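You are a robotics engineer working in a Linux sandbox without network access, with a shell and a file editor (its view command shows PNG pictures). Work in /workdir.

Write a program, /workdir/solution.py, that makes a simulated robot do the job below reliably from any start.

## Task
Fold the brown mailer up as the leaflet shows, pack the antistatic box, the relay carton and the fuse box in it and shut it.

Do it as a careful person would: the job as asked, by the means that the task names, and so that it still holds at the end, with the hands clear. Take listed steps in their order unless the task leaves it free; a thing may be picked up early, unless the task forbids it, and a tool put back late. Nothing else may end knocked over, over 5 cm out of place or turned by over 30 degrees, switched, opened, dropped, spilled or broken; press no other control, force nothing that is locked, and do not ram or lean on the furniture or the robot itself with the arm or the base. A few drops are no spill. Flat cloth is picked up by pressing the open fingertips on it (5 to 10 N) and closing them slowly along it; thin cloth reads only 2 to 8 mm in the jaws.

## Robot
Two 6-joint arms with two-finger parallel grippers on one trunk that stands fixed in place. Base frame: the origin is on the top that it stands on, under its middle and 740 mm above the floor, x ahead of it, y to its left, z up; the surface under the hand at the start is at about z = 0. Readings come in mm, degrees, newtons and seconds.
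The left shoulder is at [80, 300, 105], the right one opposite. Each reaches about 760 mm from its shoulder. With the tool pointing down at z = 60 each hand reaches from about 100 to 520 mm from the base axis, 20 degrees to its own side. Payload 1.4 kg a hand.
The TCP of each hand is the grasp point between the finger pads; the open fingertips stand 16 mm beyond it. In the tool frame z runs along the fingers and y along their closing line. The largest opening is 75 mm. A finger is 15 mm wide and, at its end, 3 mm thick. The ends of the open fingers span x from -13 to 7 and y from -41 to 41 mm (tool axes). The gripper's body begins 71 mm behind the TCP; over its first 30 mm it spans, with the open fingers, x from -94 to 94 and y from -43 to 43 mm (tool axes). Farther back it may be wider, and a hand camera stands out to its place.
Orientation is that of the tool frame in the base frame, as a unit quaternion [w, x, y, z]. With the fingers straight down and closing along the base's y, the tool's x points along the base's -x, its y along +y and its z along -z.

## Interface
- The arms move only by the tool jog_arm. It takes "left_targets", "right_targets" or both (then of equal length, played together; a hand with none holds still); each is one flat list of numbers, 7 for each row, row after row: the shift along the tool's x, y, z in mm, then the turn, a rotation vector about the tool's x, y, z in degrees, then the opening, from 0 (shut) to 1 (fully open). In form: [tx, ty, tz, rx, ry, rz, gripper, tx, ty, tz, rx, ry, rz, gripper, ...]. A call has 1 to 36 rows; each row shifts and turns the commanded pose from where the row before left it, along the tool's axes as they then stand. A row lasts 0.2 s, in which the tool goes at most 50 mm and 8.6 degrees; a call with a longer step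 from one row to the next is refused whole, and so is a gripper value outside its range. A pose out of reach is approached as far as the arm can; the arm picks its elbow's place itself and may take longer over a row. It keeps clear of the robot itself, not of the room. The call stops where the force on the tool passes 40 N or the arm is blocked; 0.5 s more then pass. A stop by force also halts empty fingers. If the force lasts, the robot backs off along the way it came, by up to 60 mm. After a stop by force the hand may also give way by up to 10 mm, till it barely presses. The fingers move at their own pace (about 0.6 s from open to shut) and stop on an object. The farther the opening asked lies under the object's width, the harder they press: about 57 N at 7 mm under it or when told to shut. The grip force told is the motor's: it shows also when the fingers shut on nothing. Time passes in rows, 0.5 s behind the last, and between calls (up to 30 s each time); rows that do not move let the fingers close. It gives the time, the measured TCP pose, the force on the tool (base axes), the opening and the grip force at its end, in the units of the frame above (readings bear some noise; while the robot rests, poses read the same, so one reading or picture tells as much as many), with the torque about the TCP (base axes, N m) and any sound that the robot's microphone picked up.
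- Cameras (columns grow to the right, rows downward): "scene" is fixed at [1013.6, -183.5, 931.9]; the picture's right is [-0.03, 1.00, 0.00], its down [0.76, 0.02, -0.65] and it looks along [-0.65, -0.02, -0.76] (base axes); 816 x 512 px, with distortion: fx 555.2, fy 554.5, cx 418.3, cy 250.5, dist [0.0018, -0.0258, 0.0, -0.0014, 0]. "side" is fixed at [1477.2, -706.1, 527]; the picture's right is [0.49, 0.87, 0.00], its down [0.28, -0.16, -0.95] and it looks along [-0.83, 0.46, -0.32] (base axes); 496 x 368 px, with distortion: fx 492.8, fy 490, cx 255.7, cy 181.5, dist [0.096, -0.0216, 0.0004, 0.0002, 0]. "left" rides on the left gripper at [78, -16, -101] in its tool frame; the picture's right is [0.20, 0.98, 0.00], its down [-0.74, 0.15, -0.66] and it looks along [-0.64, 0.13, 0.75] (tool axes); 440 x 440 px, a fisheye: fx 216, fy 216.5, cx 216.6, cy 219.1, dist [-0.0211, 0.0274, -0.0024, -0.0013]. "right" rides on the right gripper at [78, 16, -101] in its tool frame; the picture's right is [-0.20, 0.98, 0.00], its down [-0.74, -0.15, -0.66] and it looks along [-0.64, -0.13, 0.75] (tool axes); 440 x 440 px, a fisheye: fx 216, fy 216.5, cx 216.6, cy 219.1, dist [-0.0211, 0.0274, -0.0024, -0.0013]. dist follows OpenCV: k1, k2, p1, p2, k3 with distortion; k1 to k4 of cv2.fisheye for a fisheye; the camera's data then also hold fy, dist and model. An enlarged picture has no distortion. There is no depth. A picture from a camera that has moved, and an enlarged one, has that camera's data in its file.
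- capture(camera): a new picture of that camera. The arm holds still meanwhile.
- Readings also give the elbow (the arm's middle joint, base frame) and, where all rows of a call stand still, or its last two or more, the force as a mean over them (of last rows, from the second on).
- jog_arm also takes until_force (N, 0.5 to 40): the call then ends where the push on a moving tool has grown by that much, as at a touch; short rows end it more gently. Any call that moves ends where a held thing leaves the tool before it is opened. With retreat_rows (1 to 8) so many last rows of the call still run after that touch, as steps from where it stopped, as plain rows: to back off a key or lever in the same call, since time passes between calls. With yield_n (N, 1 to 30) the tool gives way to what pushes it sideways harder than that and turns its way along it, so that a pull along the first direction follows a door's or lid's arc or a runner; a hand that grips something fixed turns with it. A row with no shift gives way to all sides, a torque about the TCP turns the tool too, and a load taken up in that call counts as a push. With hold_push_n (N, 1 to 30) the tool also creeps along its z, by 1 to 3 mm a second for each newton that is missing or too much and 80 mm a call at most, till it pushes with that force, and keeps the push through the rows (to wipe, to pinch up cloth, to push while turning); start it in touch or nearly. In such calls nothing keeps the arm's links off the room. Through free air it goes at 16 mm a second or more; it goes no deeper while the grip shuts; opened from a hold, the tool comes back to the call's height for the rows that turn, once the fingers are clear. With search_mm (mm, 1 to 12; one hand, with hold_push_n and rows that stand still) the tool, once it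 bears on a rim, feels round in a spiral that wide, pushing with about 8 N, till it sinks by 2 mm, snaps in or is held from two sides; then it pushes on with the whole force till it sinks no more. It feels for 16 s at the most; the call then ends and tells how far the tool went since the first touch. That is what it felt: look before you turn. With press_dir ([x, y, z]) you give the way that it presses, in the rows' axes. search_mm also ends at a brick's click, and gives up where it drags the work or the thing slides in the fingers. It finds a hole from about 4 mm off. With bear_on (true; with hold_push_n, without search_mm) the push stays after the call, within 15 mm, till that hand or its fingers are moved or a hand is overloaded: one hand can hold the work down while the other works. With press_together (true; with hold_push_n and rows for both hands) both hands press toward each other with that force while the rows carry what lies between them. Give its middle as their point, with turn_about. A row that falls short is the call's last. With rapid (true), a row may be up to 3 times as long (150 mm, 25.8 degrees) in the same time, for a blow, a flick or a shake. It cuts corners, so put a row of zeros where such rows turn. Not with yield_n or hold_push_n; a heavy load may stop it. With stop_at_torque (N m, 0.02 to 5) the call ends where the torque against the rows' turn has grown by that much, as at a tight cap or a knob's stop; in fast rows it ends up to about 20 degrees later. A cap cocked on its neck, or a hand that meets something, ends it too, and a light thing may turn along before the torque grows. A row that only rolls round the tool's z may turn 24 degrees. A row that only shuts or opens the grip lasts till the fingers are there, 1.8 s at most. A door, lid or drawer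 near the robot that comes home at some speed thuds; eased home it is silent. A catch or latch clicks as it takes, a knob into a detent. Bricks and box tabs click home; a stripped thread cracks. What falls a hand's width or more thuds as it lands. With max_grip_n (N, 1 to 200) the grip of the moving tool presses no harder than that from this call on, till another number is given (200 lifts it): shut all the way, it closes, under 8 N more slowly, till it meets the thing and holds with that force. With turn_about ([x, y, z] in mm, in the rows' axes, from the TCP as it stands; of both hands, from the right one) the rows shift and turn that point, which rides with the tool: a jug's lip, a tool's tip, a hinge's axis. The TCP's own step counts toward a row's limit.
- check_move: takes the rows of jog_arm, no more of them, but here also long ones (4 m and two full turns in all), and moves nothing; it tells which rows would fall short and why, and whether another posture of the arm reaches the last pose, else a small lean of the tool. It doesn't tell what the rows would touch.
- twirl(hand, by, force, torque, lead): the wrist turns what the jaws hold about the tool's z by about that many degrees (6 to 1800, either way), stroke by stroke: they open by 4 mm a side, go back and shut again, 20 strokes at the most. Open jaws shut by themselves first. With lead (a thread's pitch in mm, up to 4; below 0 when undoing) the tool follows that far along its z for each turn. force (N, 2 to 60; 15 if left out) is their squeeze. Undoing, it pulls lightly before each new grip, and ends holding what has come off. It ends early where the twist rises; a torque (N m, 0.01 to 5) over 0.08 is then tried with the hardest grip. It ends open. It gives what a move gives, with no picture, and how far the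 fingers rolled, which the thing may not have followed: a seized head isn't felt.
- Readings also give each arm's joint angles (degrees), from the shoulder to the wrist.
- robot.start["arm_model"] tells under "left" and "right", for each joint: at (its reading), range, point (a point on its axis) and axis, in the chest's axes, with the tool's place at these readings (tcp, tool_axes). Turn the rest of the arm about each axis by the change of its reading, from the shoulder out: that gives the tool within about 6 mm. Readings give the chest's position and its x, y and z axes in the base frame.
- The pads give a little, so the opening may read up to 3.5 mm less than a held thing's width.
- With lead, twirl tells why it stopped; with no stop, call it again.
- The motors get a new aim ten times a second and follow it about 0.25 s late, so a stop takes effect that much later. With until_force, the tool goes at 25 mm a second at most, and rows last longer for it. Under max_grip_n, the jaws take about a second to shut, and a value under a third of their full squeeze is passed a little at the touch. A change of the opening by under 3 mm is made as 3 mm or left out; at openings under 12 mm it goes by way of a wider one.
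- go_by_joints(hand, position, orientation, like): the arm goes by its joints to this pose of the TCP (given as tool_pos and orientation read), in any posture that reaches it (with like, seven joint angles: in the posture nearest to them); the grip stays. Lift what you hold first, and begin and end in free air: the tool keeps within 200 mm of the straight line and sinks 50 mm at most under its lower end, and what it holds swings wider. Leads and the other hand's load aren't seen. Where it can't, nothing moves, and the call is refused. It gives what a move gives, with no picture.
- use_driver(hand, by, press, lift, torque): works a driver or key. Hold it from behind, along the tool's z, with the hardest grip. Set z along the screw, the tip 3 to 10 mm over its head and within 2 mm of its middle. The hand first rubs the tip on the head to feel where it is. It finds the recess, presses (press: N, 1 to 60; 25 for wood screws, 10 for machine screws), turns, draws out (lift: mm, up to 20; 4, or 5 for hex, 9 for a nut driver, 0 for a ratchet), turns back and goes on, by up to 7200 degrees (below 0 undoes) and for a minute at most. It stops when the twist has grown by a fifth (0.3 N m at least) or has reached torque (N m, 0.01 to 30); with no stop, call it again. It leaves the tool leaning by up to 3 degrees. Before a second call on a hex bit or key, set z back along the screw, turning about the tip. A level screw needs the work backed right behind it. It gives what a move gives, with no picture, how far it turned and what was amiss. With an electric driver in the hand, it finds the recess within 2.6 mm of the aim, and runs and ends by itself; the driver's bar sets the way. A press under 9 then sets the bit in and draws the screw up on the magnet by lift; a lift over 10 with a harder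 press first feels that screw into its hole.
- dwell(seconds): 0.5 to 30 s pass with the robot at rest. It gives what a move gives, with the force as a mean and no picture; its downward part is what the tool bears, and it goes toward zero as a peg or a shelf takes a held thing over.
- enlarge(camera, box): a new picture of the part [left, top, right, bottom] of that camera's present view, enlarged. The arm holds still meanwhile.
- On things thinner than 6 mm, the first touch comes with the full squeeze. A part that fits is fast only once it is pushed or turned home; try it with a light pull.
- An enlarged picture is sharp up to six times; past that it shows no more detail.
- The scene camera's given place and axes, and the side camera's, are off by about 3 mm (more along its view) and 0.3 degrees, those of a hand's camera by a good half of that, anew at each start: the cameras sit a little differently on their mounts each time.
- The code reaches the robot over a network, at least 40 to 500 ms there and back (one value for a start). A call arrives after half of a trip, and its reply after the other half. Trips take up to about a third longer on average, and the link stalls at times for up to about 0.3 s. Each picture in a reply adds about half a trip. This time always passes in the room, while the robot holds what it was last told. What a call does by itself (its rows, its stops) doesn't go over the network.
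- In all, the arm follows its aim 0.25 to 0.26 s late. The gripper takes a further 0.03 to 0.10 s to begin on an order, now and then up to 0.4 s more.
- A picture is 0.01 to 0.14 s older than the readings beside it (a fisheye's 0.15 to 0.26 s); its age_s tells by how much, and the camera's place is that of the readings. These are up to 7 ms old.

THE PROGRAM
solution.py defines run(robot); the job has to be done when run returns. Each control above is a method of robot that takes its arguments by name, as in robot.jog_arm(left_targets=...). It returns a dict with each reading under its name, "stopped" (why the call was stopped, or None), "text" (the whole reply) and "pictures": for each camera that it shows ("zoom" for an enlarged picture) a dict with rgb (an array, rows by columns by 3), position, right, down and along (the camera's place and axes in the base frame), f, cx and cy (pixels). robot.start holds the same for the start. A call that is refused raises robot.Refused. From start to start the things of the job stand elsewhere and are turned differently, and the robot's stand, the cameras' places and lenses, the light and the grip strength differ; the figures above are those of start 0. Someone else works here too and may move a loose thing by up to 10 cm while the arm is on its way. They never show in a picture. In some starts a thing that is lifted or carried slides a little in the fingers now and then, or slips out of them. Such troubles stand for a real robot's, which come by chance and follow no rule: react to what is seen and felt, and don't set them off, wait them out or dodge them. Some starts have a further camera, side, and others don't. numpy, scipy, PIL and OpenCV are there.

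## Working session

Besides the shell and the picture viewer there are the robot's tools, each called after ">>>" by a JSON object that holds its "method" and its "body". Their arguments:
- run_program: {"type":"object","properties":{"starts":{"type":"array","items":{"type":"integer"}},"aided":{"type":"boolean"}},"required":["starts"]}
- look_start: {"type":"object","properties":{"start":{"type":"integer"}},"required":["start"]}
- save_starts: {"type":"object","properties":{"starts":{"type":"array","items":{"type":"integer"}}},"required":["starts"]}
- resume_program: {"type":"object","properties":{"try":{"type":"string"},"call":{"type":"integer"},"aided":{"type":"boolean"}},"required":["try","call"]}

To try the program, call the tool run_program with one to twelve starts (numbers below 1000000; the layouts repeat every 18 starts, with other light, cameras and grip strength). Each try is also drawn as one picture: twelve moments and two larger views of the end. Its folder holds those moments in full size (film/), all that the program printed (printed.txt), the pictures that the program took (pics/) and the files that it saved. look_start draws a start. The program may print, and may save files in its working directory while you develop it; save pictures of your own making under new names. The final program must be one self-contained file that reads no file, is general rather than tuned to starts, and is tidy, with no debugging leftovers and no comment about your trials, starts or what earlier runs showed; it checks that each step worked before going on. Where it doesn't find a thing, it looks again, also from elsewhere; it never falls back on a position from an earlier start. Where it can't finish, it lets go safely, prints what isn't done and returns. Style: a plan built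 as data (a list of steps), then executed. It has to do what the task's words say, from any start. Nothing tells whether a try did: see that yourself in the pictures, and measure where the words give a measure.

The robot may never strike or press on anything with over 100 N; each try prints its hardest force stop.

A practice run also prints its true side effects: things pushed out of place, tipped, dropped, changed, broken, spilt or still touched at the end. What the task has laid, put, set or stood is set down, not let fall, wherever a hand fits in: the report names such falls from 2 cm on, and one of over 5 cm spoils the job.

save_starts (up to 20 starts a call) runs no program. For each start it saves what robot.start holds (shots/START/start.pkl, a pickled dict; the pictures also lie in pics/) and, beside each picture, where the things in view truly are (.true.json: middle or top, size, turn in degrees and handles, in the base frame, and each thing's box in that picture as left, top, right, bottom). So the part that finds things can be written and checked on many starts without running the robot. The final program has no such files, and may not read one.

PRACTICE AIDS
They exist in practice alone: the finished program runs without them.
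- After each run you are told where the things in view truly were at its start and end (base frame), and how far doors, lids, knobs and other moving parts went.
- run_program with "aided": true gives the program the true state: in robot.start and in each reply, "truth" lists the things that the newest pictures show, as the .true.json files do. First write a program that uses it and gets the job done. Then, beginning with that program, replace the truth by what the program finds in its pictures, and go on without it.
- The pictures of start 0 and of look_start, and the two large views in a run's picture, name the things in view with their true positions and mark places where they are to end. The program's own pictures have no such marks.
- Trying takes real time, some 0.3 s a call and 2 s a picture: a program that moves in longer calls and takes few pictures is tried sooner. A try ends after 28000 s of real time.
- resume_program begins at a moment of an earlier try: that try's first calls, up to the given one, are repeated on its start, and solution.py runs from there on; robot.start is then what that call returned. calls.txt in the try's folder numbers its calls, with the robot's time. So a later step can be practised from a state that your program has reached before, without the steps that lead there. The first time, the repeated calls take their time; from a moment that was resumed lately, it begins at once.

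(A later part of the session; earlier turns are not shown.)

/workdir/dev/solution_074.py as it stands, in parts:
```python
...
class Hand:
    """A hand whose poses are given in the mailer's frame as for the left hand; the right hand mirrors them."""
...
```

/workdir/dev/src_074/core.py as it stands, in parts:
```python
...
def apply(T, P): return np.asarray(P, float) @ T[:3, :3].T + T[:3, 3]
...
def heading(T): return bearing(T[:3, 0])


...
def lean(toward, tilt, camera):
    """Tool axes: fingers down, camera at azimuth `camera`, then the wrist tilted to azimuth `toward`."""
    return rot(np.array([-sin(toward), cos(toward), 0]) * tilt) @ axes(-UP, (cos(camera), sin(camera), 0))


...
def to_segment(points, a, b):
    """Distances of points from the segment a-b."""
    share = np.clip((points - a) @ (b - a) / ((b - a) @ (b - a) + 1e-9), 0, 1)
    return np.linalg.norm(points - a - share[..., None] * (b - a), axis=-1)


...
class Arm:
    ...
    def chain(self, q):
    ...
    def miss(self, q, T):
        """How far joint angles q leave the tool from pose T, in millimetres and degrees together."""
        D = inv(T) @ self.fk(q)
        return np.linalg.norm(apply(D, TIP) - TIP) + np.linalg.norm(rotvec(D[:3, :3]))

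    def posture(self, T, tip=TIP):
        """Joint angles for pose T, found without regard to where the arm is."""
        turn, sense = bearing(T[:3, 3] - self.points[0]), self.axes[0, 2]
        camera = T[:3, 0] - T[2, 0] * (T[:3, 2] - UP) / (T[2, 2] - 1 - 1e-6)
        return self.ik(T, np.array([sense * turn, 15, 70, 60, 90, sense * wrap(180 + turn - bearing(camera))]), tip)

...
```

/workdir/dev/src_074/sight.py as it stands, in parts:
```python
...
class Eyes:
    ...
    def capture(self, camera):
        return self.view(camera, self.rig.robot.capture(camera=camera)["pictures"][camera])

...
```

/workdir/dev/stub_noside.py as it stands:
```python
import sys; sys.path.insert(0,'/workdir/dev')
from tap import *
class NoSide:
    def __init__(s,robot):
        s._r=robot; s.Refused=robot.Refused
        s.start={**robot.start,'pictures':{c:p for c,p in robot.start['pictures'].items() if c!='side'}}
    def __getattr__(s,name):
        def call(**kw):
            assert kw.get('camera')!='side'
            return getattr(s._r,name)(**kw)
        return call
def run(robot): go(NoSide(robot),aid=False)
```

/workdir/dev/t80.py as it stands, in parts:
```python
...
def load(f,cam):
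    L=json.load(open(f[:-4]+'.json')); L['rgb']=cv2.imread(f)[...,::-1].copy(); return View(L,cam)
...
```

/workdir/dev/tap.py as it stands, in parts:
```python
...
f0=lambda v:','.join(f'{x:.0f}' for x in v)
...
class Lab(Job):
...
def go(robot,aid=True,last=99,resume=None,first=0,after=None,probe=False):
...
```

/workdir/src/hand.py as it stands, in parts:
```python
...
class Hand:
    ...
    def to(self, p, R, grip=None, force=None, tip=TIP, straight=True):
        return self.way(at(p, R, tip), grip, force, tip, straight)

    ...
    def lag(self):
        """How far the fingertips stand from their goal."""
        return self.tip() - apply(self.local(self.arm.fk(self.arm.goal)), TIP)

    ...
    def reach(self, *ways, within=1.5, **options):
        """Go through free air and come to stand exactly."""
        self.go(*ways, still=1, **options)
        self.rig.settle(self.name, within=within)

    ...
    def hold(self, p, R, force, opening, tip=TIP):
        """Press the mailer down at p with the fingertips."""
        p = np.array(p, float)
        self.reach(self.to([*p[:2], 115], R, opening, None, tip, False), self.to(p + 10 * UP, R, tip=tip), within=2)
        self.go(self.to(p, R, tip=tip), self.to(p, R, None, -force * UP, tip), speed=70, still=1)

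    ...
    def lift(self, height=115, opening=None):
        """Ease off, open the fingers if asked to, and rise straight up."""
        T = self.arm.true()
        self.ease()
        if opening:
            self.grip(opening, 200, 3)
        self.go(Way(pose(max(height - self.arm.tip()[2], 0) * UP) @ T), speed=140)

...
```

View /workdir/runs/077_start133/film.png

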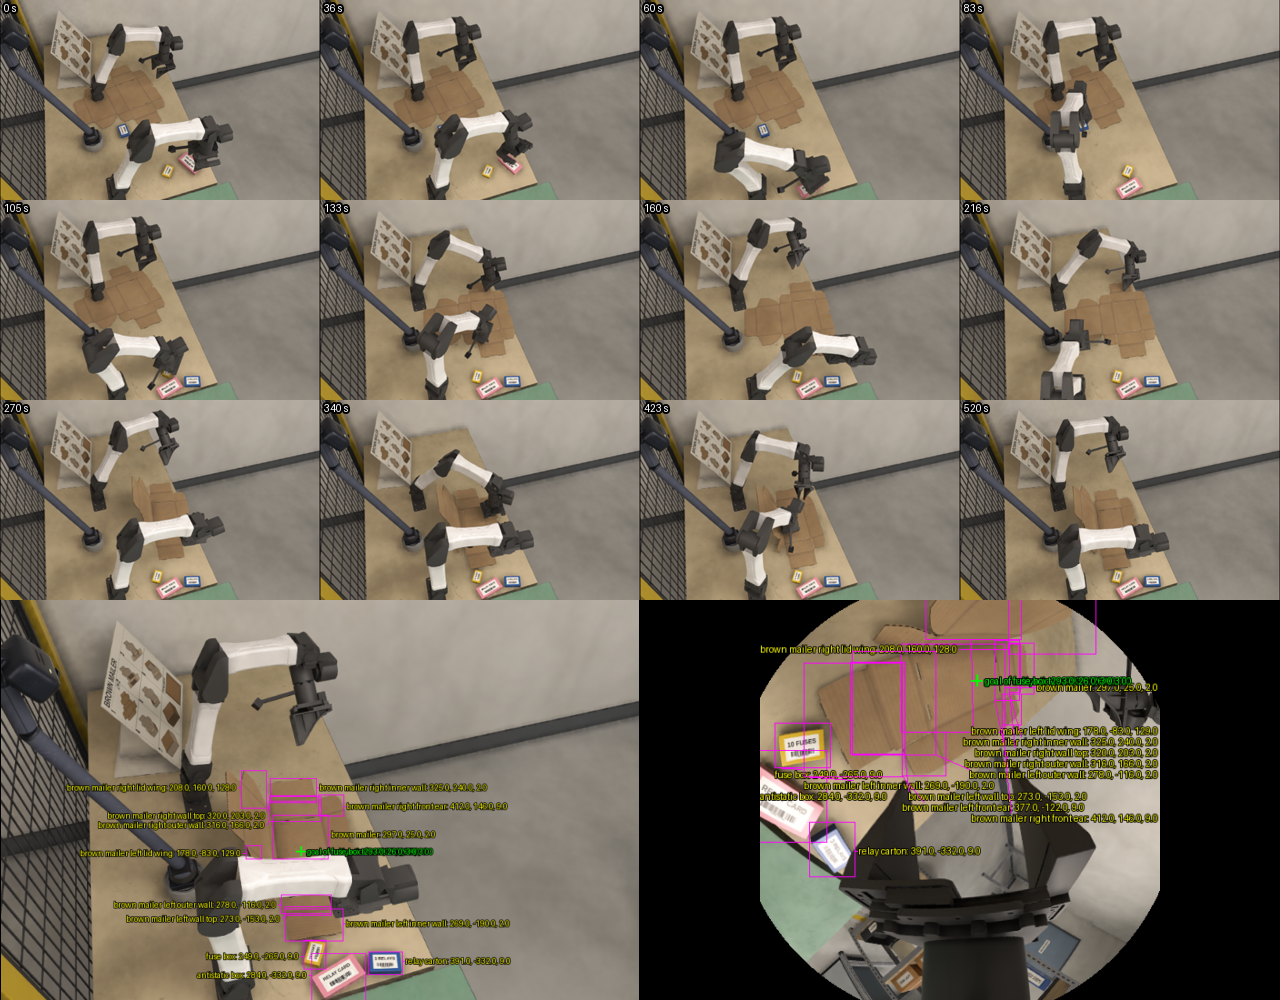

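```bash
cd /workdir && for d in runs/076_start*; do echo "$d $(grep calib $d/out.txt | head -1 | sed 's/.*rms/rms/' | cut -c1-130)"; grep -A4 "^#7" $d/out.txt | tail -4 | awk '{printf "%s %s %s | ", $3,$5,$6}'; echo; done; grep -n "def lean" -A5 solution.py; grep -n "^TIP" solution.py
```

```text
runs/076_start129 rms 0.66 L [ 0.1  0.4 -0.6  0.5 -2.2 -0.5] R [ 0.7  0.1  0.6 -4.7 -0.4  0.9] M-true (5.2,-3.3,0.9)
14 l(29,-123,18) e(1,2,2) | 30 l(29,-120,23) e(1,-3,-7) | 36 l(31,-113,33) e(3,1,-3) | 50 l(32,-108,40) e(4,-6,-4) | 
runs/076_start130 rms 0.33 L [ 0.5 -0.3 -0.1 -0.4  2.2 -0.3] R [ 0.1  0.1 -0.  -1.   0.8  0.1] M-true (-2.9,-2.4,-0.3)
15 r(28,-126,19) e(-0,2,1) | 30 r(28,-122,26) e(0,-2,-6) | 38 r(28,-116,36) e(0,-1,-3) | 51 r(28,-109,44) e(0,-7,-2) | 
runs/076_start131 rms 0.41 L [-0.8 -0.   0.5  0.1 -1.  -3.5] R [-0.8  0.  -0.5  0.8 -1.5  0.7] M-true (1.6,-2.6,0.2)
14 r(29,-128,18) e(1,2,1) | 29 r(29,-125,25) e(1,-3,-7) | 36 r(29,-117,36) e(1,0,-3) | 50 r(30,-110,44) e(2,-6,-2) | 
runs/076_start132 rms 0.5 L [ 0.9 -0.   0.5  2.2  3.3 -1.3] R [-0.4  0.4 -0.   3.6 -0.1  2.6] M-true (8.9,9.1,-0.5)
stopped row 17 | front the arm | t=399 moved(-1.8,4.0,-0.9) err(0.3,-1.1,-0.2) | 17 l(28,-128,20) e(0,1,0) | 
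runs/076_start133 rms 0.61 L [-0.1  0.9 -0.2  1.5 -0.3  3.2] R [ 0.2 -0.5  1.2 -2.5 -1.9  3.6] M-true (4.1,-1.6,0.9)
11 l(12,-143,17) e(-16,-9,3) | 24 l(13,-130,27) e(-15,-2,-2) | 37 l(17,-116,37) e(-11,6,-5) | 51 l(33,-64,45) e(5,39,-1) | 
runs/076_start134 rms 0.5 L [ 0.4 -0.3  0.4 -2.1  2.1  0.8] R [-0.2  0.6 -0.3 -0.6 -1.4  0.2] M-true (-0.8,-4.3,-0.5)
15 r(27,-127,16) e(-1,0,-2) | 27 r(27,-124,23) e(-1,-2,-7) | 35 r(28,-117,34) e(0,0,-3) | 48 r(28,-110,42) e(0,-6,-1) | 
runs/076_start135 rms 0.61 L [-0.2  0.3 -0.2 -0.1 -1.1 -0.9] R [-0.8 -0.1  0.6 -0.9 -1.4  1.7] M-true (-0.6,-0.6,-0.2)
15 r(27,-130,19) e(-1,1,-0) | 29 r(27,-126,26) e(-1,-2,-7) | 36 r(29,-120,33) e(1,-1,-6) | 46 r(30,-116,38) e(2,-9,-6) | 
runs/076_start136 rms 0.38 L [-0.2 -0.1  0.6 -0.8  0.8  0.6] R [-0.1  0.3  0.1  0.4  0.9 -0.7] M-true (-0.8,0.1,-0.5)
16 l(29,-128,15) e(1,-0,-4) | 25 l(29,-126,20) e(1,-2,-8) | 31 l(29,-122,26) e(1,-2,-7) | 39 l(30,-111,40) e(2,3,1) | 
runs/076_start137 rms 0.37 L [-0.3  0.5  0.2  0.1 -0.4  2.7] R [-0.2  0.3  0.1  0.9 -0.6  1. ] M-true (3.7,1.7,-0.1)
18 r(28,-125,25) e(-0,2,4) | 36 r(29,-118,34) e(1,-1,-5) | 47 r(29,-113,40) e(1,-7,-4) | 56 r(30,-106,47) e(2,-7,-2) | 
runs/076_start138 rms 0.59 L [ 0.  -0.5  0.4 -0.8 -0.7 -2. ] R [-0.5  0.7 -0.2  1.9  1.1 -2.3] M-true (-3.2,1.9,-0.1)
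17 l(27,-128,19) e(-1,2,-1) | 30 l(28,-125,26) e(-0,-3,-7) | 37 l(30,-118,34) e(2,-1,-5) | 48 l(30,-112,41) e(2,-6,-3) | 
runs/076_start139 rms 0.55 L [ 0.1 -0.4  0.5 -3.5 -0.9  2.9] R [ 0.4  0.3 -0.3 -0.6  1.8  0.1] M-true (-4.1,-2.7,-0.7)
16 r(27,-123,19) e(-1,2,1) | 31 r(27,-119,28) e(-1,-2,-4) | 41 r(28,-115,34) e(-0,-4,-6) | 49 r(28,-110,40) e(-0,-7,-3) | 
runs/076_start140 rms 0.42 L [-0.2 -0.1  0.  -0.7 -1.6  1.1] R [-0.5  0.   0.1 -0.1  0.3 -1.9] M-true (-2.3,-1.4,-0.4)
16 l(28,-129,16) e(-0,0,-3) | 27 l(28,-126,23) e(-0,-2,-7) | 34 l(29,-119,34) e(1,-1,-3) | 47 l(29,-114,41) e(1,-7,-3) | 
57:def lean(toward, tilt, camera):
58-    """Tool axes: fingers down, camera at azimuth `camera`, then the wrist tilted to azimuth `toward`."""
59-    return rot(np.array([-sin(toward), cos(toward), 0]) * tilt) @ axes(-UP, (cos(camera), sin(camera), 0))
60-
61-
62-def at(p, R, tip=TIP):
17:TIP = np.array([1.5, 0.0, 16.0])             # end of the shut fingers, tool axes
```

```bash
cd /workdir && sed -n '84,326p' dev/solution_074.py && cat > solution.py <<'E'
import sys; sys.path.insert(0,'/workdir/dev')
from tap import *
from stub_noside import NoSide
Hand.lower=0
class Spy(NoSide):
    def __getattr__(s,name):
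        def call(**kw):
            r=getattr(s._r,name)(**kw)
            if name=='jog_arm': print('   TEXT',[l for l in r['text'].split('\n') if not l.startswith(('left_','right_','chest','truth'))], r['left_joint angles'], r['left_wrist_force'])
            return r
        return call
note=Lab.note
def spy(s,tag,*hands):
    note(s,tag,*hands)
    a=hands[0].arm
    print('q',a.q,'goal',a.goal,'cmd',a.command,'off',a.offset,'trim',a.trim)
    print({k:v for k,v in a.__dict__.items() if k in('low','high','range','limits')})
    if not tag.startswith('front 1'): raise ValueError
Lab.note=spy
def run(robot): go(Spy(robot),aid=False,resume='076',last=8)
E
```

```text
class Arm:
    def __init__(self, name, model, reading):
        self.name = name
        self.zero = np.array(model["at"])[JOINTS]
        self.limits = np.array(model["range"], float)[JOINTS]
        self.points = np.array(model["point"])[JOINTS] + [0, 0, 105]
        self.axes = np.array([unit(a) for a in np.array(model["axis"])[JOINTS]])
        u, _, v = np.linalg.svd(np.array(model["tool_axes"]).T)
        self.tool = pose(np.array(model["tcp"]) + [0, 0, 105], u @ v)
        self.offset = np.zeros(6)            # true joint angles less the readings
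        self.trim = np.zeros(6)
        self.read(reading)
        self.grip = min(75.0, self.opening)
        self.restart()
        self.adrift = False

    def read(self, r):
        w, x, y, z = r[self.name + "_orientation"]
        self.measured = pose(r[self.name + "_tool_pos"], Rotation.from_quat([x, y, z, w]).as_matrix())
        self.q = np.array(r[self.name + "_joint angles"])[JOINTS]
        self.opening = r[self.name + "_opening"]
        self.squeeze = r[self.name + "_finger_force"]

    def restart(self):
        """The robot has dropped its aim and goes on from where it stands."""
        self.command, self.adrift = self.measured, True
        self.goal, self.bend, self.drag = self.q + self.offset, np.zeros(6), np.zeros(6)

    def recover(self):
        """At rest in free air: after a stop, learn from where the arm stands what the robot now aims at."""
        if self.adrift:
            self.command = self.fk(self.q + self.drag) @ inv(self.fk(self.q)) @ self.measured
            self.trim, self.adrift = np.zeros(6), False

    def correct(self, offset):
        self.goal, self.offset = self.goal - self.offset + offset, offset

    def chain(self, q):
        R, t, points, turn_axes = np.eye(3), np.zeros(3), [], []
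        for p, a, angle in zip(self.points, self.axes, q - self.zero):
            points.append(R @ p + t)
            turn_axes.append(R @ a)
            Q = rot(a * angle)
            t, R = t + R @ (p - Q @ p), R @ Q
        return pose(t, R) @ self.tool, np.array(points), np.array(turn_axes)

    def fk(self, q):
        return self.chain(q)[0]

    def ik(self, T, q=None, tip=TIP):
        """True joint angles for pose T; at a joint's end the tip's place goes before the tool's turn."""
        low, high = self.limits[:, 0] + self.offset + MARGIN[0], self.limits[:, 1] + self.offset - MARGIN[1]
        q = np.clip(self.goal if q is None else q, low, high)
        for _ in range(60):
            F, P, A = self.chain(q)
            x = apply(F, tip)
            error = np.r_[apply(T, tip) - x, 40 * np.radians(rotvec(T[:3, :3] @ F[:3, :3].T))]
            J = np.vstack([np.cross(A, x - P).T, 40 * A.T])
            for _ in range(2):
                step = np.degrees(np.linalg.solve(J.T @ J + 4 * np.eye(6), J.T @ error))
                held = ((q <= low) & (step < 0)) | ((q >= high) & (step > 0))
                if not held.any():
                    break
                J[:, held] = 0
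            q = np.clip(q + step * min(1, 20 / (np.abs(step).max() + 1e-9)), low, high)
            if np.abs(step).max() < 0.005:
                break
        return q

    def links(self, q):
        """The arm as capsules (end, end, radius): foot, upper arm, then forearm, wrist and gripper."""
        T, P, A = self.chain(q)
        side = 18 if self.name == "right" else -18
        gripper = [((-44, 0, -95), (-44, 0, -150), 33), ((-78, -48, -78), (-78, 48, -78), 20), ((-10, -48, -78), (-10, 48, -78), 20),
                   ((86, side, -110), (-15, 0, -135), 18), ((86, side, -102), (86, side, -116), 22)]
        return [(P[0] * (1, 1, 0), P[0] * (1, 1, 0) + 110 * UP, 52), (P[1], P[2], 36), (P[2], P[3], 42),
                (P[4] - 55 * A[4], P[4] + 35 * A[4], 36)] + [(apply(T, a), apply(T, b), r) for a, b, r in gripper]

    def clearance(self, q):
        """How far (mm) wrist and gripper keep from the arm's own foot and upper arm and from the trunk."""
        links = self.links(q)
        points = np.array([(a, (a + b) / 2, b) for a, b, _ in links[3:]])
        radii = np.array([[r] for _, _, r in links[3:]])
        return min((to_segment(points, a, b) - radii - r).min() for a, b, r in links[:2] + TRUNK)

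    def miss(self, q, T):
        """How far joint angles q leave the tool from pose T, in millimetres and degrees together."""
        D = inv(T) @ self.fk(q)
        return np.linalg.norm(apply(D, TIP) - TIP) + np.linalg.norm(rotvec(D[:3, :3]))

    def posture(self, T, tip=TIP):
        """Joint angles for pose T, found without regard to where the arm is."""
        turn, sense = bearing(T[:3, 3] - self.points[0]), self.axes[0, 2]
        camera = T[:3, 0] - T[2, 0] * (T[:3, 2] - UP) / (T[2, 2] - 1 - 1e-6)
        return self.ik(T, np.array([sense * turn, 15, 70, 60, 90, sense * wrap(180 + turn - bearing(camera))]), tip)

    def solve(self, T, clear=22):
        """Joint angles that reach T clear of the robot itself; None if there are none."""
        q = self.posture(T)
        return q if self.miss(q, T) < 1.5 and self.clearance(q) > clear else None

    def true(self):
        return self.fk(self.q + self.offset) @ inv(self.fk(self.q)) @ self.measured

    def tip(self, tip=TIP):
        return apply(self.true(), tip)

    def yielding(self, q, force, tip):
        """How far the soft joints give when the point `tip` presses with `force`."""
        if force is None:
            return np.zeros(6)
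        T, P, A = self.chain(q)
        return np.degrees(np.cross(A, apply(T, tip) - P) @ np.asarray(force, float) / 1000 / STIFFNESS)

    def pull(self, gain, limit):
        """Trim the aim by a share of what the joints lag."""
        self.trim = np.clip(self.trim + gain * (self.goal - self.offset - self.q), -limit, limit)

    def aim(self):
        """What the arm was last told: true joint angles, their give under the force wanted, and the opening."""
        return self.goal, self.bend, self.grip

    def leg(self, aim, way):
        """The stretch from `aim` to `way`: a function of 0..1 that gives aims."""
        first, start, grip = aim
        knots, end = [first], start
        if way.T is not None and way.straight:
            shift, A = pose(way.tip), self.fk(first)
            count = int(max(np.linalg.norm(way.T[:3, 3] - A[:3, 3]) / 25, np.linalg.norm(rotvec(A[:3, :3].T @ way.T[:3, :3])) / 12)) + 1
            for i in range(1, count + 1):
                knots.append(self.ik(blend(A @ shift, way.T @ shift, i / count) @ inv(shift), knots[-1], way.tip))
        elif way.T is not None:
            last = min((self.ik(way.T, first, way.tip), self.posture(way.T, way.tip)), key=lambda q: self.miss(q, way.T))
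            heights = [apply(self.fk(q), TIP)[2] for q in (first, last)]
            for s in np.linspace(0, 1, 7)[1:]:
                q = first + s * (last - first)
                sag = np.interp(s, (0, 1), heights) - apply(self.fk(q), TIP)[2]
                knots.append(self.ik(pose(sag * UP) @ self.fk(q), q) if sag > 1 else q)
        if way.T is not None or way.force is not None:
            end = self.yielding(knots[-1], way.force, way.tip)
        places, grip = np.linspace(0, 1, len(knots)), grip if way.grip is None else way.grip
        return lambda s: (np.array([np.interp(s, places, joint) for joint in np.transpose(knots)]), start + s * (end - start), grip)

    def row(self, q, bend, grip):
        """The jog row that takes the arm on to the true joint angles q, allowing for give and friction."""
        self.drag = np.clip(self.drag + 0.5 * (q - self.goal), -STICTION, STICTION)
        self.goal, self.bend, self.grip = q, bend, grip
        target = q + bend + self.drag + self.trim - self.offset
        target = self.fk(np.clip(target, self.limits[:, 0] + 0.5, self.limits[:, 1] - 0.5))
        step = inv(self.command) @ target
        step = blend(np.eye(4), step, 1 / max(1, np.linalg.norm(step[:3, 3]) / 49, np.linalg.norm(rotvec(step[:3, :3])) / 8.5))
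        self.command = self.command @ step
        return [*step[:3, 3], *rotvec(step[:3, :3]), grip / 75]


class Rig:
    """Moves the two arms through true poses."""

    def __init__(self, robot):
        self.robot, self.heard = robot, ""
        self.arm = {h: Arm(h, robot.start["arm_model"][h], robot.start) for h in HANDS}

    def move(self, speed=200, turn=36, still=0, squeeze=None, **paths):
        """Lead each named hand along its list of Ways, both in step, then wait `still` rows.

        The move is taken up again where card has sprung out of the fingers, and more gently where a press was too hard."""
        aims = self.aims(paths, speed, turn, still)
        for _ in range(6):
            stopped, aims = self.play(aims, squeeze)
            if not stopped:
                return
            hard = [h for h in HANDS if re.search(rf"\({h} hand\): the (force|arm was blocked)", stopped) and np.abs(aims[h][0][1]).max() > 2.5]
            if not hard and "left the tool" not in stopped:
                break
            for h, arm in self.arm.items():
                rest = [(q, bend * (0.75 if h in hard else 1), grip) for q, bend, grip in aims[h]]
                q, bend, grip = rest[0]
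                aims[h] = [(arm.goal + s * (q - arm.goal), s * bend, grip) for s in (0.2, 0.4, 0.6, 0.8)] + rest
        raise Failed("the arm stopped: " + stopped)

    def aims(self, paths, speed, turn, still):
        """For each hand, its aims at every row of the move."""
        aims, marks = {h: [self.arm[h].aim()] for h in paths}, np.linspace(0, 1, 25)
        for i in range(max(map(len, paths.values()))):
            legs = {h: self.arm[h].leg(aims[h][-1], path[i] if i < len(path) else Way()) for h, path in paths.items()}
            time = np.full(24, 1e-3)
            for h, leg in legs.items():
                angles = [sum(leg(s)[:2]) for s in marks]
                poses = [self.arm[h].fk(q) for q in angles]
                steps = [inv(A) @ B for A, B in zip(poses, poses[1:])]
                time = np.max([time, [np.linalg.norm(D[:3, 3]) / speed for D in steps],
                               [np.linalg.norm(rotvec(D[:3, :3])) / turn for D in steps],
                               np.abs(np.diff(angles, axis=0)).max(1) / 70], axis=0)
            time = np.r_[0, np.cumsum(time)]
            for s in np.interp(np.linspace(0, time[-1], int(np.ceil(time[-1] / 0.19)) + 1)[1:], time, marks):
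                for h, leg in legs.items():
                    aims[h].append(leg(s))
        return {h: each[1:] + each[-1:] * still for h, each in aims.items()}

    def play(self, aims, squeeze):
        """Send the aims as rows. Returns why the robot stopped, if it did, and both hands' aims from there on."""
        count = max(map(len, aims.values()))
        for first in range(0, count, 36):
            before = {h: (self.arm[h].command, *self.arm[h].aim()) for h in aims}
            options = {h + "_targets": [float(x) for aim in each[first:first + 36] for x in self.arm[h].row(*aim)] for h, each in aims.items()}
            if squeeze is not None:
                options["max_grip_n"] = squeeze
            try:
                reply = self.robot.jog_arm(**options)
            except self.robot.Refused as refusal:
                for h, state in before.items():
                    self.arm[h].command, self.arm[h].goal, self.arm[h].bend, self.arm[h].grip = state
                raise Failed(f"the move was refused: {refusal}")
            for arm in self.arm.values():
                arm.read(reply)
            self.heard += reply["text"].partition("heard:")[2].partition("\n")[0]
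            if reply["stopped"]:
                row = re.search(r"row (\d+)", reply["stopped"])
                done = min(first + (int(row[1]) - 1 if row else 0), count - 1)
                rest = {h: aims.get(h, [arm.aim()] * count)[done:] for h, arm in self.arm.items()}
                for arm in self.arm.values():
                    arm.restart()
                return reply["stopped"], rest
            for h, short in re.findall(r"(left|right) hand out of reach.*?short by (\d+)", reply["text"]):
                self.arm[h].adrift = True
                if int(short) > 8:
                    raise Failed(f"the {h} hand can't reach")
        return None, {}

    def settle(self, *hands, within=1.2):
        """In free air: trim the aim until the hands stand where they should."""
        for h in hands:
            self.arm[h].recover()
        for _ in range(3):
            off = [h for h in hands if np.linalg.norm(self.arm[h].tip() - apply(self.arm[h].fk(self.arm[h].goal), TIP)) > within]
            if not off:
                return
            for h in off:
                self.arm[h].pull(0.8, 1)
            self.move(still=1, **{h: [Way()] for h in off})


# ---------------------------------------------------------------- the mailer
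```

>>> {"method": "resume_program", "body": {"try": "076_start133", "call": 214, "aided": true}}

```text
start 133: the program ran to its end; ended at 414 s after 12 calls; force stops 0; side effects: spares mailer is still touched; picture: runs/078_start133/film.png
truly, at the start (base frame, mm): brown mailer middle [257.0, 270.0, 2.0], turned 100.0 degrees; antistatic box middle [412.0, -245.0, 9.0], turned -63.0 degrees; brown mailer inside top [253.0, 269.0, 3.0], turned 100.0 degrees; relay carton middle [153.0, 25.0, 9.0], turned 96.0 degrees; fuse box middle [302.0, -254.0, 9.0], turned 50.0 degrees; brown mailer front wall middle [355.0, 288.0, 2.0], turned to 0.0 degrees (shut 90.0, open 0.0); brown mailer right front ear middle [330.0, 420.0, 2.0], turned to -0.0 degrees (shut 90.0, open 0.0); brown mailer left front ear middle [378.0, 155.0, 2.0], turned to -0.0 degrees (shut 90.0, open 0.0); brown mailer right outer wall middle [231.0, 410.0, 2.0], turned to 0.0 degrees (shut 90.0, open 0.0); brown mailer left outer wall middle [282.0, 130.0, 2.0], turned to 0.0 degrees (shut 90.0, open 0.0); brown mailer right wall top middle [225.0, 447.0, 2.0], turned to 0.0 degrees (shut 90.0, open 0.0); brown mailer left wall top middle [289.0, 93.0, 2.0], turned to 0.0 degrees (shut 90.0, open 0.0); brown mailer back wall middle [158.0, 252.0, 2.0], turned to -0.0 degrees (shut 90.0, open 0.0); brown mailer right inner wall middle [218.0, 483.0, 2.0], turned to 0.0 degrees (shut 90.0, open 0.0); brown mailer left inner wall middle [295.0, 57.0, 2.0], turned to 0.0 degrees (shut 90.0, open 0.0); brown mailer right back ear middle [135.0, 385.0, 2.0], turned to 0.0 degrees (shut 90.0, open 0.0)
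truly, at the end (base frame, mm): brown mailer middle [314.0, 27.0, 2.0], turned 86.0 degrees; antistatic box middle [284.0, -332.0, 9.0], turned 15.0 degrees; brown mailer inside top [310.0, 27.0, 3.0], turned 86.0 degrees; relay carton middle [391.0, -332.0, 9.0], turned -16.0 degrees; fuse box middle [249.0, -265.0, 9.0], turned 59.0 degrees; brown mailer front wall middle [413.0, 19.0, 8.0], turned to 11.6 degrees (shut 90.0, open 0.0); brown mailer back wall middle [243.0, 32.0, 35.0], turned to 82.3 degrees (shut 90.0, open 0.0); brown mailer left outer wall middle [302.0, -115.0, 2.0], turned to 0.0 degrees (shut 90.0, open 0.0); brown mailer left back ear middle [216.0, -95.0, 32.0], turned to -35.3 degrees (shut 90.0, open 0.0); brown mailer right front ear middle [422.0, 154.0, 9.0], turned to 0.9 degrees (shut 90.0, open 0.0); brown mailer left wall top middle [300.0, -153.0, 2.0], turned to 0.2 degrees (shut 90.0, open 0.0); brown mailer lid middle [210.0, 35.0, 127.0], turned to -18.0 degrees (shut 90.0, open 0.0); brown mailer left lid wing middle [203.0, -87.0, 130.0], turned to 6.5 degrees (shut 90.0, open 0.0); brown mailer left front ear middle [401.0, -115.0, 8.0], turned to 0.7 degrees (shut 90.0, open 0.0); brown mailer left inner wall middle [297.0, -189.0, 2.0], turned to 0.3 degrees (shut 90.0, open 0.0); brown mailer right outer wall middle [325.0, 169.0, 2.0], turned to 0.2 degrees (shut 90.0, open 0.0)
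truly, parts that move: brown mailer front wall turns from 90 (shut) to 0 (open) degrees: 0 at the start, 0 to 11.6 on the way, 11.6 at the end; brown mailer right front ear turns from 90 (shut) to 0 (open) degrees: -0 at the start, -0 to 0.9 on the way, 0.9 at the end; brown mailer left front ear turns from 90 (shut) to 0 (open) degrees: -0 at the start, -0 to 0.7 on the way, 0.7 at the end; brown mailer right outer wall turns from 90 (shut) to 0 (open) degrees: 0 at the start, 0 to 0.3 on the way, 0.2 at the end; brown mailer left outer wall turns from 90 (shut) to 0 (open) degrees: 0 at the start, 0 to 0.1 on the way, 0 at the end; brown mailer right wall top turns from 90 (shut) to 0 (open) degrees: 0 at the start, 0 to 0.2 on the way, 0.2 at the end; brown mailer left wall top turns from 90 (shut) to 0 (open) degrees: 0 at the start, 0 to 0.2 on the way, 0.2 at the end; brown mailer back wall turns from 90 (shut) to 0 (open) degrees: -0 at the start, -0 to 82.3 on the way, 82.3 at the end
```

```bash
cd /workdir && cp solution.py dev/stub_spy133.py && cp dev/solution_074.py solution.py; cut -c1-420 runs/078_start133/out.txt | head -50
```

```text
resumed 076_start133/step07.pkl
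#7 raise the front wall c214 t=393
   TEXT ['t: 397.4', "right joints allow a turn about the tool's z of: [170.0, -70.0]"] [-10.4, 13.0, 0.0, 86.4, 86.4, 46.5, -17.9] [0.9, 0.6, 0.7]
   TEXT ['t: 398.4', "right joints allow a turn about the tool's z of: [170.0, -80.0]"] [-10.4, 13.0, 0.0, 86.4, 86.4, 46.5, -17.9] [0.3, -0.2, -0.5]
   TEXT ['t: 399.4', "right joints allow a turn about the tool's z of: [160.0, -80.0]"] [-10.4, 12.9, 0.0, 86.4, 86.4, 46.5, -17.9] [1.6, 1.3, -0.6]
   TEXT ['t: 400.3', "right joints allow a turn about the tool's z of: [160.0, -80.0]"] [-10.4, 12.9, 0.0, 86.4, 86.4, 46.5, -17.9] [1.2, 0.2, -0.1]
   TEXT ['t: 402.8', "right joints allow a turn about the tool's z of: [170.0, -80.0]"] [-10.4, 12.9, 0.0, 86.4, 86.4, 46.5, -17.9] [2.0, 0.3, 0.1]
   TEXT ['t: 407.0', "left joints allow a turn about the tool's z of: [30.0, 0.0]"] [21.1, 63.7, 0.0, 34.0, 79.3, 46.5, -83.0] [-10.2, 1.0, -3.1]
   TEXT ['t: 408.0', "left joints allow a turn about the tool's z of: [30.0, 0.0]"] [21.4, 63.2, 0.0, 35.4, 79.9, 46.5, -82.7] [9.2, -2.9, 0.1]
   TEXT ['t: 409.0', "left joints allow a turn about the tool's z of: [30.0, 0.0]"] [21.4, 63.2, 0.0, 35.7, 79.8, 46.5, -82.8] [-3.3, -0.1, -1.6]
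   TEXT ['t: 410.0', "left joints allow a turn about the tool's z of: [30.0, 0.0]"] [21.3, 62.5, 0.0, 36.9, 80.3, 46.5, -82.8] [1.9, -1.1, 0.0]
   TEXT ['t: 412.2', "left joints allow a turn about the tool's z of: [30.0, -10.0]"] [22.5, 58.4, 0.0, 46.0, 81.8, 46.0, -83.4] [1.8, -0.7, -1.4]
   TEXT ['t: 413.4', "left joints allow a turn about the tool's z of: [30.0, 0.0]"] [22.5, 56.7, 0.0, 44.0, 81.6, 43.9, -81.8] [6.2, -2.9, -0.4]
   . front 11 c225 l(13,-144,25) e(-15,-11,11) o0.0 g46 N7/19  (-0.6,0.7,0.9)
q [ 22.5  56.7  44.   81.6  43.9 -81.8] goal [ 20.4  59.1  43.4  88.   46.4 -81.6] cmd [[  0.    0.9  -0.4 443.3]
 [  0.7  -0.3  -0.6  41.3]
 [ -0.7  -0.2  -0.7  46.6]
 [  0.    0.    0.    1. ]] off [-1.6  0.8  0.4  2.  -0.1  1.8] trim [-0.2 -0.7  1.   1.   0.2  0.1]
{'limits': array([[-148.,  173.],
       [ -88.,  118.],
       [   2.,  175.],
       [ -88.,   88.],
       [   2.,  178.],
       [-118.,  118.]])}
   TEXT ['t: 414.4', "left joints allow a turn about the tool's z of: [30.0, -10.0]"] [23.1, 53.0, 0.0, 48.4, 82.3, 44.8, -80.9] [7.4, -3.2, 0.3]
   . front 30 c226 l(16,-127,35) e(-12,-2,-1) o0.0 g46 N8/18  (-0.6,0.7,0.9)
q [ 23.1  53.   48.4  82.3  44.8 -80.9] goal [ 20.7  54.7  46.7  88.   46.3 -80.6] cmd [[  0.    0.9  -0.4 432.6]
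 [  0.7  -0.3  -0.6  46.4]
 [ -0.7  -0.3  -0.7  57.2]
 [  0.    0.    0.    1. ]] off [-1.6  0.8  0.4  2.  -0.1  1.8] trim [-0.2 -0.7  1.   1.   0.2  0.1]
{'limits': array([[-148.,  173.],
       [ -88.,  118.],
       [   2.,  175.],
       [ -88.,   88.],
       [   2.,  178.],
       [-118.,  118.]])}
Traceback (most recent call last):
  File "/workdir/dev/tap.py", line 103, in go
    carry_out(j,st)
    ~~~~~~~~~^^^^^^
  File "/workdir/src/plan.py", line 67, in carry_out
    attempt(job, step, step.act, *step.args)
    ~~~~~~~^^^^^^^^^^^^^^^^^^^^^^^^^^^^^^^^^
  File "/workdir/src/plan.py", line 77, in attempt
    action(*args)
    ~~~~~~^^^^^^^
  File "/workdir/src/fold.py", line 130, in raise_front
    hand.job.note(f"front {aim:.0f}", hand)
    ~~~~~~~~~~~~~^^^^^^^^^^^^^^^^^^^^^^^^^^
  File "solution.py", line 18, in spy
```

```bash
cd /workdir && grep -A3 "^#7" runs/076_start132/out.txt | cut -c1-260; cat runs/07[45]_start110/printed.txt | cut -c1-250; cat > dev/t95.py <<'E'
import sys; sys.path.insert(0,'/workdir/dev')
from tap import *
def cam_gap(a,q):
    T,P,A=a.chain(q); side=18 if a.name=='right' else -18
    pts=apply(T,[(86,side,-102),(86,side,-116),(78,side,-110)])
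    return to_segment(pts,P[2],P[3]).min()
for d in sorted(glob.glob('/workdir/runs/076_start*')):
    j=pickle.load(open(d+'/step07.pkl','rb')); h=j.near; a=h.arm
    o=[]
    for tw,ti,cam,up in((-30,45,-5,90),(-30,45,-5,1),(-30,45,-17,1),(-30,45,7,1),(-25,45,-5,1),(-30,40,-5,1)):
        w=h.to(np.array([28,-66.6-86,1.5+up]),lean(tw,ti,cam)); q=a.posture(w.T); r=q-a.offset
        o.append(f'{r[3]:.0f},{r[4]:.0f},{r[5]:.0f} g{cam_gap(a,r):.0f} m{a.miss(q,w.T):.0f}')
    print(d[-3:],h.name[0],f0([*j.M[:2,3],heading(j.M)]),' | '.join(o))
    if d.endswith('133'): print('   at the boundary',[round(cam_gap(a,np.array(q))) for q in([21.1,63.7,34,79.3,46.5,-83],[21.3,62.5,36.9,80.3,46.5,-82.8],[22.5,58.4,46,81.8,46,-83.4],[22.5,56.7,44,81.6,43.9,-81.8],[23.1,53,48.4,82.3,44.8,-80.9])])
E
python3 dev/t95.py
```

```text
#7 raise the front wall c183 t=366
  NOTE c188 stopped in row 17 (left hand): the force on the tool passed its limit at 40 N (the readings are from after the stop); the commanded pose is now the measured one
raise the front wall: the arm stopped: stopped in row 17 (left hand): the force on the tool passed its limit at 40 N (the readings are from after the stop); the commanded pose is now the measured one
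 look13 0.83 t=399 M=(293,31,87) moved(-1.8,4.0,-0.9) err(0.3,-1.1,-0.2) F=11[11] FE+=2[1] FE-=0[0] tilt 1
129 l 300,34,88 86,48,-73 g184 m10 | 86,49,-79 g190 m1 | 86,49,-92 g200 m0 | 86,49,-67 g177 m3 | 80,48,-79 g197 m0 | 86,53,-77 g187 m0
130 r 296,-33,91 86,46,-73 g185 m9 | 86,46,-80 g191 m1 | 85,46,-92 g201 m0 | 86,46,-67 g178 m2 | 78,45,-79 g199 m0 | 84,51,-77 g190 m0
131 r 291,-32,92 86,47,-75 g186 m8 | 86,48,-81 g193 m0 | 83,48,-93 g203 m0 | 86,48,-69 g180 m1 | 76,47,-80 g201 m0 | 82,52,-78 g192 m0
132 l 297,33,88 86,42,-73 g185 m8 | 86,43,-79 g192 m0 | 83,43,-91 g203 m0 | 86,43,-67 g178 m1 | 75,42,-78 g201 m0 | 82,47,-76 g193 m0
133 l 314,36,87 86,46,-77 g189 m11 | 86,47,-83 g194 m4 | 86,47,-96 g202 m2 | 86,47,-70 g181 m5 | 85,46,-84 g196 m0 | 86,51,-81 g191 m2
   at the boundary [200, 199, 199, 198, 197]
134 r 301,-34,93 86,47,-73 g185 m10 | 86,48,-80 g191 m2 | 86,48,-92 g200 m1 | 86,48,-67 g177 m3 | 81,47,-80 g197 m0 | 86,53,-77 g187 m1
135 r 294,-32,91 86,48,-75 g186 m9 | 86,48,-81 g192 m0 | 84,48,-94 g202 m0 | 86,48,-69 g180 m1 | 77,47,-80 g200 m0 | 83,53,-78 g191 m0
136 l 298,31,88 86,44,-75 g187 m10 | 86,45,-82 g193 m2 | 86,45,-94 g202 m1 | 86,45,-69 g180 m3 | 81,44,-81 g199 m0 | 86,49,-79 g190 m1
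137 r 295,-33,91 86,47,-75 g186 m8 | 85,47,-81 g193 m0 | 83,47,-93 g203 m0 | 86,47,-69 g180 m1 | 76,46,-79 g201 m0 | 82,52,-78 g193 m0
138 l 295,32,89 86,46,-71 g183 m9 | 86,47,-78 g190 m1 | 85,47,-90 g200 m0 | 86,47,-65 g176 m2 | 78,46,-77 g198 m0 | 84,51,-75 g188 m0
139 r 295,-34,92 86,45,-73 g185 m9 | 86,45,-80 g192 m1 | 86,45,-92 g201 m0 | 86,45,-67 g178 m2 | 79,44,-79 g199 m0 | 85,50,-77 g190 m0
140 l 301,34,88 86,47,-74 g186 m10 | 86,48,-81 g192 m1 | 86,48,-93 g201 m0 | 86,48,-68 g179 m2 | 80,47,-80 g198 m0 | 86,52,-78 g189 m0
```

```bash
cd /workdir && cat > solution.py <<'E'
import sys; sys.path.insert(0,'/workdir/dev')
from tap import *
from stub_noside import NoSide
Hand.lower=0
def after(j):
    h,holder=j.near,j.far; R=j.rig.robot; a=h.arm
    holder.hold((45, 27, 3), lean(0, 32, 0), 19, 30)
    W=lambda tw,ti,cam,up,**o:h.to(np.array([28,-66.6-86,1.5+up]),lean(tw,ti,cam),**o)
    h.reach(W(-30,45,-5,90,grip=0,straight=False),W(-30,45,-5,1))
    print('base',h.lag(),a.q,a.goal-a.offset)
    for rows in([0,0,0,0,0,0,0],[0,0,0,0,0,-20,0],[0,0,0,0,0,45,0]):
        print('CHECK',rows,R.check_move(left_targets=rows)['text'][:600])
    R.capture(camera='scene'); R.robot._r.capture(camera='side')
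    for v in((-22,45,-5),(-15,45,-5),(-30,38,-5),(-30,45,-17),(-30,45,7)):
        a.trim[:]=0; h.reach(W(*v,1)); print(v,h.lag(),a.q,a.goal-a.offset,R.W['left'])
    h.lift(); holder.lift()
def run(robot): go(NoSide(robot),aid=False,resume='076',last=6,after=after)
E
```

```text
(no output)
```

>>> {"method": "resume_program", "body": {"try": "076_start133", "call": 214, "aided": true}}

```text
start 133: the program ran to its end; ended at 435 s after 35 calls; force stops 0; side effects: none; picture: runs/079_start133/film.png
truly, at the start (base frame, mm): brown mailer middle [257.0, 270.0, 2.0], turned 100.0 degrees; antistatic box middle [412.0, -245.0, 9.0], turned -63.0 degrees; brown mailer inside top [253.0, 269.0, 3.0], turned 100.0 degrees; relay carton middle [153.0, 25.0, 9.0], turned 96.0 degrees; fuse box middle [302.0, -254.0, 9.0], turned 50.0 degrees; brown mailer front wall middle [355.0, 288.0, 2.0], turned to 0.0 degrees (shut 90.0, open 0.0); brown mailer right front ear middle [330.0, 420.0, 2.0], turned to -0.0 degrees (shut 90.0, open 0.0); brown mailer left front ear middle [378.0, 155.0, 2.0], turned to -0.0 degrees (shut 90.0, open 0.0); brown mailer right outer wall middle [231.0, 410.0, 2.0], turned to 0.0 degrees (shut 90.0, open 0.0); brown mailer left outer wall middle [282.0, 130.0, 2.0], turned to 0.0 degrees (shut 90.0, open 0.0); brown mailer right wall top middle [225.0, 447.0, 2.0], turned to 0.0 degrees (shut 90.0, open 0.0); brown mailer left wall top middle [289.0, 93.0, 2.0], turned to 0.0 degrees (shut 90.0, open 0.0); brown mailer back wall middle [158.0, 252.0, 2.0], turned to -0.0 degrees (shut 90.0, open 0.0); brown mailer right inner wall middle [218.0, 483.0, 2.0], turned to 0.0 degrees (shut 90.0, open 0.0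); brown mailer left inner wall middle [295.0, 57.0, 2.0], turned to 0.0 degrees (shut 90.0, open 0.0); brown mailer right back ear middle [135.0, 385.0, 2.0], turned to 0.0 degrees (shut 90.0, open 0.0)
truly, at the end (base frame, mm): brown mailer middle [313.0, 27.0, 2.0], turned 86.0 degrees; antistatic box middle [284.0, -332.0, 9.0], turned 15.0 degrees; brown mailer inside top [310.0, 27.0, 3.0], turned 86.0 degrees; relay carton middle [391.0, -332.0, 9.0], turned -16.0 degrees; fuse box middle [249.0, -265.0, 9.0], turned 59.0 degrees; brown mailer left lid wing middle [202.0, -87.0, 130.0], turned to 6.4 degrees (shut 90.0, open 0.0); brown mailer lid middle [210.0, 35.0, 127.0], turned to -17.9 degrees (shut 90.0, open 0.0); brown mailer back wall middle [243.0, 32.0, 35.0], turned to 82.1 degrees (shut 90.0, open 0.0); brown mailer left back ear middle [215.0, -95.0, 32.0], turned to -35.5 degrees (shut 90.0, open 0.0); brown mailer left outer wall middle [302.0, -115.0, 2.0], turned to 0.0 degrees (shut 90.0, open 0.0); brown mailer tuck flap middle [168.0, 38.0, 213.0], turned to 0.2 degrees (shut 90.0, open 0.0); brown mailer front wall middle [413.0, 19.0, 8.0], turned to 11.6 degrees (shut 90.0, open 0.0); brown mailer left wall top middle [299.0, -153.0, 2.0], turned to 0.2 degrees (shut 90.0, open 0.0); brown mailer right front ear middle [422.0, 154.0, 9.0], turned to 0.9 degrees (shut 90.0, open 0.0); brown mailer left front ear middle [401.0, -116.0, 8.0], turned to 0.7 degrees (shut 90.0, open 0.0); brown mailer right lid wing middle [219.0, 157.0, 128.0], turned to 0.1 degrees (shut 90.0, open 0.0)
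truly, parts that move: brown mailer front wall turns from 90 (shut) to 0 (open) degrees: 0 at the start, 0 to 11.6 on the way, 11.6 at the end; brown mailer right front ear turns from 90 (shut) to 0 (open) degrees: -0 at the start, -0 to 0.9 on the way, 0.9 at the end; brown mailer left front ear turns from 90 (shut) to 0 (open) degrees: -0 at the start, -0 to 0.7 on the way, 0.7 at the end; brown mailer right outer wall turns from 90 (shut) to 0 (open) degrees: 0 at the start, 0 to 0.3 on the way, 0.3 at the end; brown mailer left outer wall turns from 90 (shut) to 0 (open) degrees: 0 at the start, 0 to 0.1 on the way, 0 at the end; brown mailer right wall top turns from 90 (shut) to 0 (open) degrees: 0 at the start, 0 to 0.2 on the way, 0.2 at the end; brown mailer left wall top turns from 90 (shut) to 0 (open) degrees: 0 at the start, 0 to 0.2 on the way, 0.2 at the end; brown mailer back wall turns from 90 (shut) to 0 (open) degrees: -0 at the start, -0 to 82.2 on the way, 82.1 at the end
```

```bash
cd /workdir && cp solution.py dev/stub_chk133.py && cp dev/solution_074.py solution.py; cut -c1-620 runs/079_start133/out.txt | head -50; ls runs/079_start133/pics | tail -5
```

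```text
resumed 076_start133/step07.pkl
END c214 t=393
base [ -6.  -20.9  -1.8] [ 21.3  62.4  37.4  80.2  46.5 -82.9] [ 21.4  62.9  36.5  86.   46.6 -82.7]
CHECK [0, 0, 0, 0, 0, 0, 0] every row is in reach
CHECK [0, 0, 0, 0, 0, -20, 0] left hand would fall short: row 1 (row 1: joint 4 at its end (1 is at the shoulder); short by 2.0 mm and 10.0 degrees; no clear posture reaches the last pose from here; it does with the tool turned by [12.0, -8.0, 1.0] degrees about the base axes)
CHECK [0, 0, 0, 0, 0, 45, 0] left hand would fall short: row 1 (row 1: joint 6 at its end (1 is at the shoulder); short by 2.0 mm and 10.0 degrees; no clear posture reaches the last pose from here; it does with the tool turned by [9.0, -11.0, 5.0] degrees about the base axes)
(-22, 45, -5) [-0.2  1.4 -0.2] [ 21.   57.2  47.4  78.2  45.4 -83.2] [ 21.   57.3  47.2  78.2  45.5 -83.1] [-7.7, 0.9, -1.1]
(-15, 45, -5) [-0.7  0.4 -0.3] [ 20.9  48.7  63.   64.1  45.1 -80.3] [ 20.8  48.8  62.7  64.4  45.2 -80.4] [0.6, 0.1, -0.6]
(-30, 38, -5) [ -7.6 -23.8  -2.5] [ 23.5  62.5  35.   80.1  53.  -80.1] [ 23.6  62.5  34.9  86.   53.  -79.9] [-1.6, -1.0, -0.2]
(-30, 45, -17) [ -5.8 -17.4  -2.5] [ 21.4  60.6  40.7  81.   46.5 -95.7] [ 21.4  61.   39.9  86.   46.6 -95.6] [3.0, -1.3, 0.3]
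(-30, 45, 7) [ -6.8 -24.5  -2.3] [ 20.9  64.3  34.2  79.2  46.2 -69.8] [ 21.1  64.8  33.3  86.   46.6 -70.1] [-5.7, 0.9, -1.8]
253_zoom.png
266_scene.json
266_scene.png
267_side.json
267_side.png
```

```bash
cd /workdir && cp dev/src_074/*.py src/ && cat > dev/t96.py <<'E'
import sys; sys.path.insert(0,'/workdir/dev')
from tap import *
for d in sorted(glob.glob('/workdir/runs/07[36]_start*')):
    if not os.path.exists(d+'/step07.pkl'): continue
    j=pickle.load(open(d+'/step07.pkl','rb')); h=j.near; a=h.arm
    o=[]
    for tw in(-30,-28,-26,-24,-22):
        w=h.to(np.array([28,-66.6-66,2.5]),lean(tw,45,-5)); q=a.posture(w.T); r=q-a.offset
        o.append(f'{r[3]:.1f}')
    f=[l.split() for l in open(d+'/out.txt') if l.startswith('   . front') and 'ear' not in l][:1]
    print(d[-12:],h.name[0],f0([*j.M[:2,3],heading(j.M)]),' '.join(o),f and f[0][4:6])
E
python3 dev/t96.py
```

```text
073_start100 l 296,31,89 80.0 76.6 73.2 69.9 66.6 ['l(28,-128,18)', 'e(0,1,-1)']
073_start101 r 298,-34,92 80.8 77.3 73.8 70.4 67.1 ['r(30,-127,17)', 'e(2,1,-1)']
073_start102 l 297,30,88 82.5 79.0 75.6 72.2 68.9 ['l(27,-130,17)', 'e(-1,-0,-4)']
073_start103 r 303,-34,93 85.1 81.4 77.8 74.3 70.8 ['r(28,-127,16)', 'e(0,0,-1)']
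073_start104 l 291,32,89 78.7 75.4 72.1 68.9 65.7 ['l(30,-125,19)', 'e(2,3,0)']
/073_start79 l 298,34,88 78.3 74.9 71.5 68.1 64.8 ['l(30,-118,23)', 'e(2,7,8)']
/073_start95 r 293,-32,91 78.2 74.9 71.6 68.3 65.0 ['r(26,-124,24)', 'e(-2,4,5)']
/073_start96 l 292,32,89 76.2 72.8 69.6 66.3 63.1 ['l(29,-126,22)', 'e(1,3,2)']
/073_start97 l 297,36,87 79.7 76.3 72.8 69.5 66.2 ['l(29,-123,24)', 'e(1,3,3)']
/073_start98 r 299,-36,92 82.6 79.1 75.7 72.3 69.0 ['r(27,-126,17)', 'e(-1,0,-1)']
/073_start99 r 291,-33,91 78.8 75.5 72.2 69.0 65.8 ['r(25,-129,21)', 'e(-3,1,-0)']
076_start129 l 300,34,88 82.5 78.9 75.5 72.0 68.7 ['l(29,-123,18)', 'e(1,2,2)']
076_start130 r 296,-33,91 80.8 77.4 74.0 70.7 67.4 ['r(28,-126,19)', 'e(-0,2,1)']
076_start131 r 291,-32,92 79.0 75.7 72.3 69.1 65.8 ['r(29,-128,18)', 'e(1,2,1)']
076_start132 l 297,33,88 78.4 74.9 71.5 68.2 64.9 ['l(28,-128,20)', 'e(0,1,0)']
076_start133 l 314,36,87 86.0 83.2 79.2 75.4 71.7 ['l(12,-143,17)', 'e(-16,-9,3)']
076_start134 r 301,-34,93 83.5 79.9 76.4 73.0 69.6 ['r(27,-127,16)', 'e(-1,0,-2)']
076_start135 r 294,-32,91 80.1 76.7 73.4 70.1 66.9 ['r(27,-130,19)', 'e(-1,1,-0)']
076_start136 l 298,31,88 83.6 80.0 76.5 73.1 69.8 ['l(29,-128,15)', 'e(1,-0,-4)']
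076_start137 r 295,-33,91 78.6 75.2 71.8 68.5 65.3 ['r(28,-125,25)', 'e(-0,2,4)']
076_start138 l 295,32,89 80.7 77.3 74.0 70.7 67.4 ['l(27,-128,19)', 'e(-1,2,-1)']
076_start139 r 295,-34,92 81.4 77.9 74.6 71.2 67.9 ['r(27,-123,19)', 'e(-1,2,1)']
076_start140 l 301,34,88 82.4 78.9 75.5 72.1 68.7 ['l(28,-129,16)', 'e(-0,0,-3)']
```

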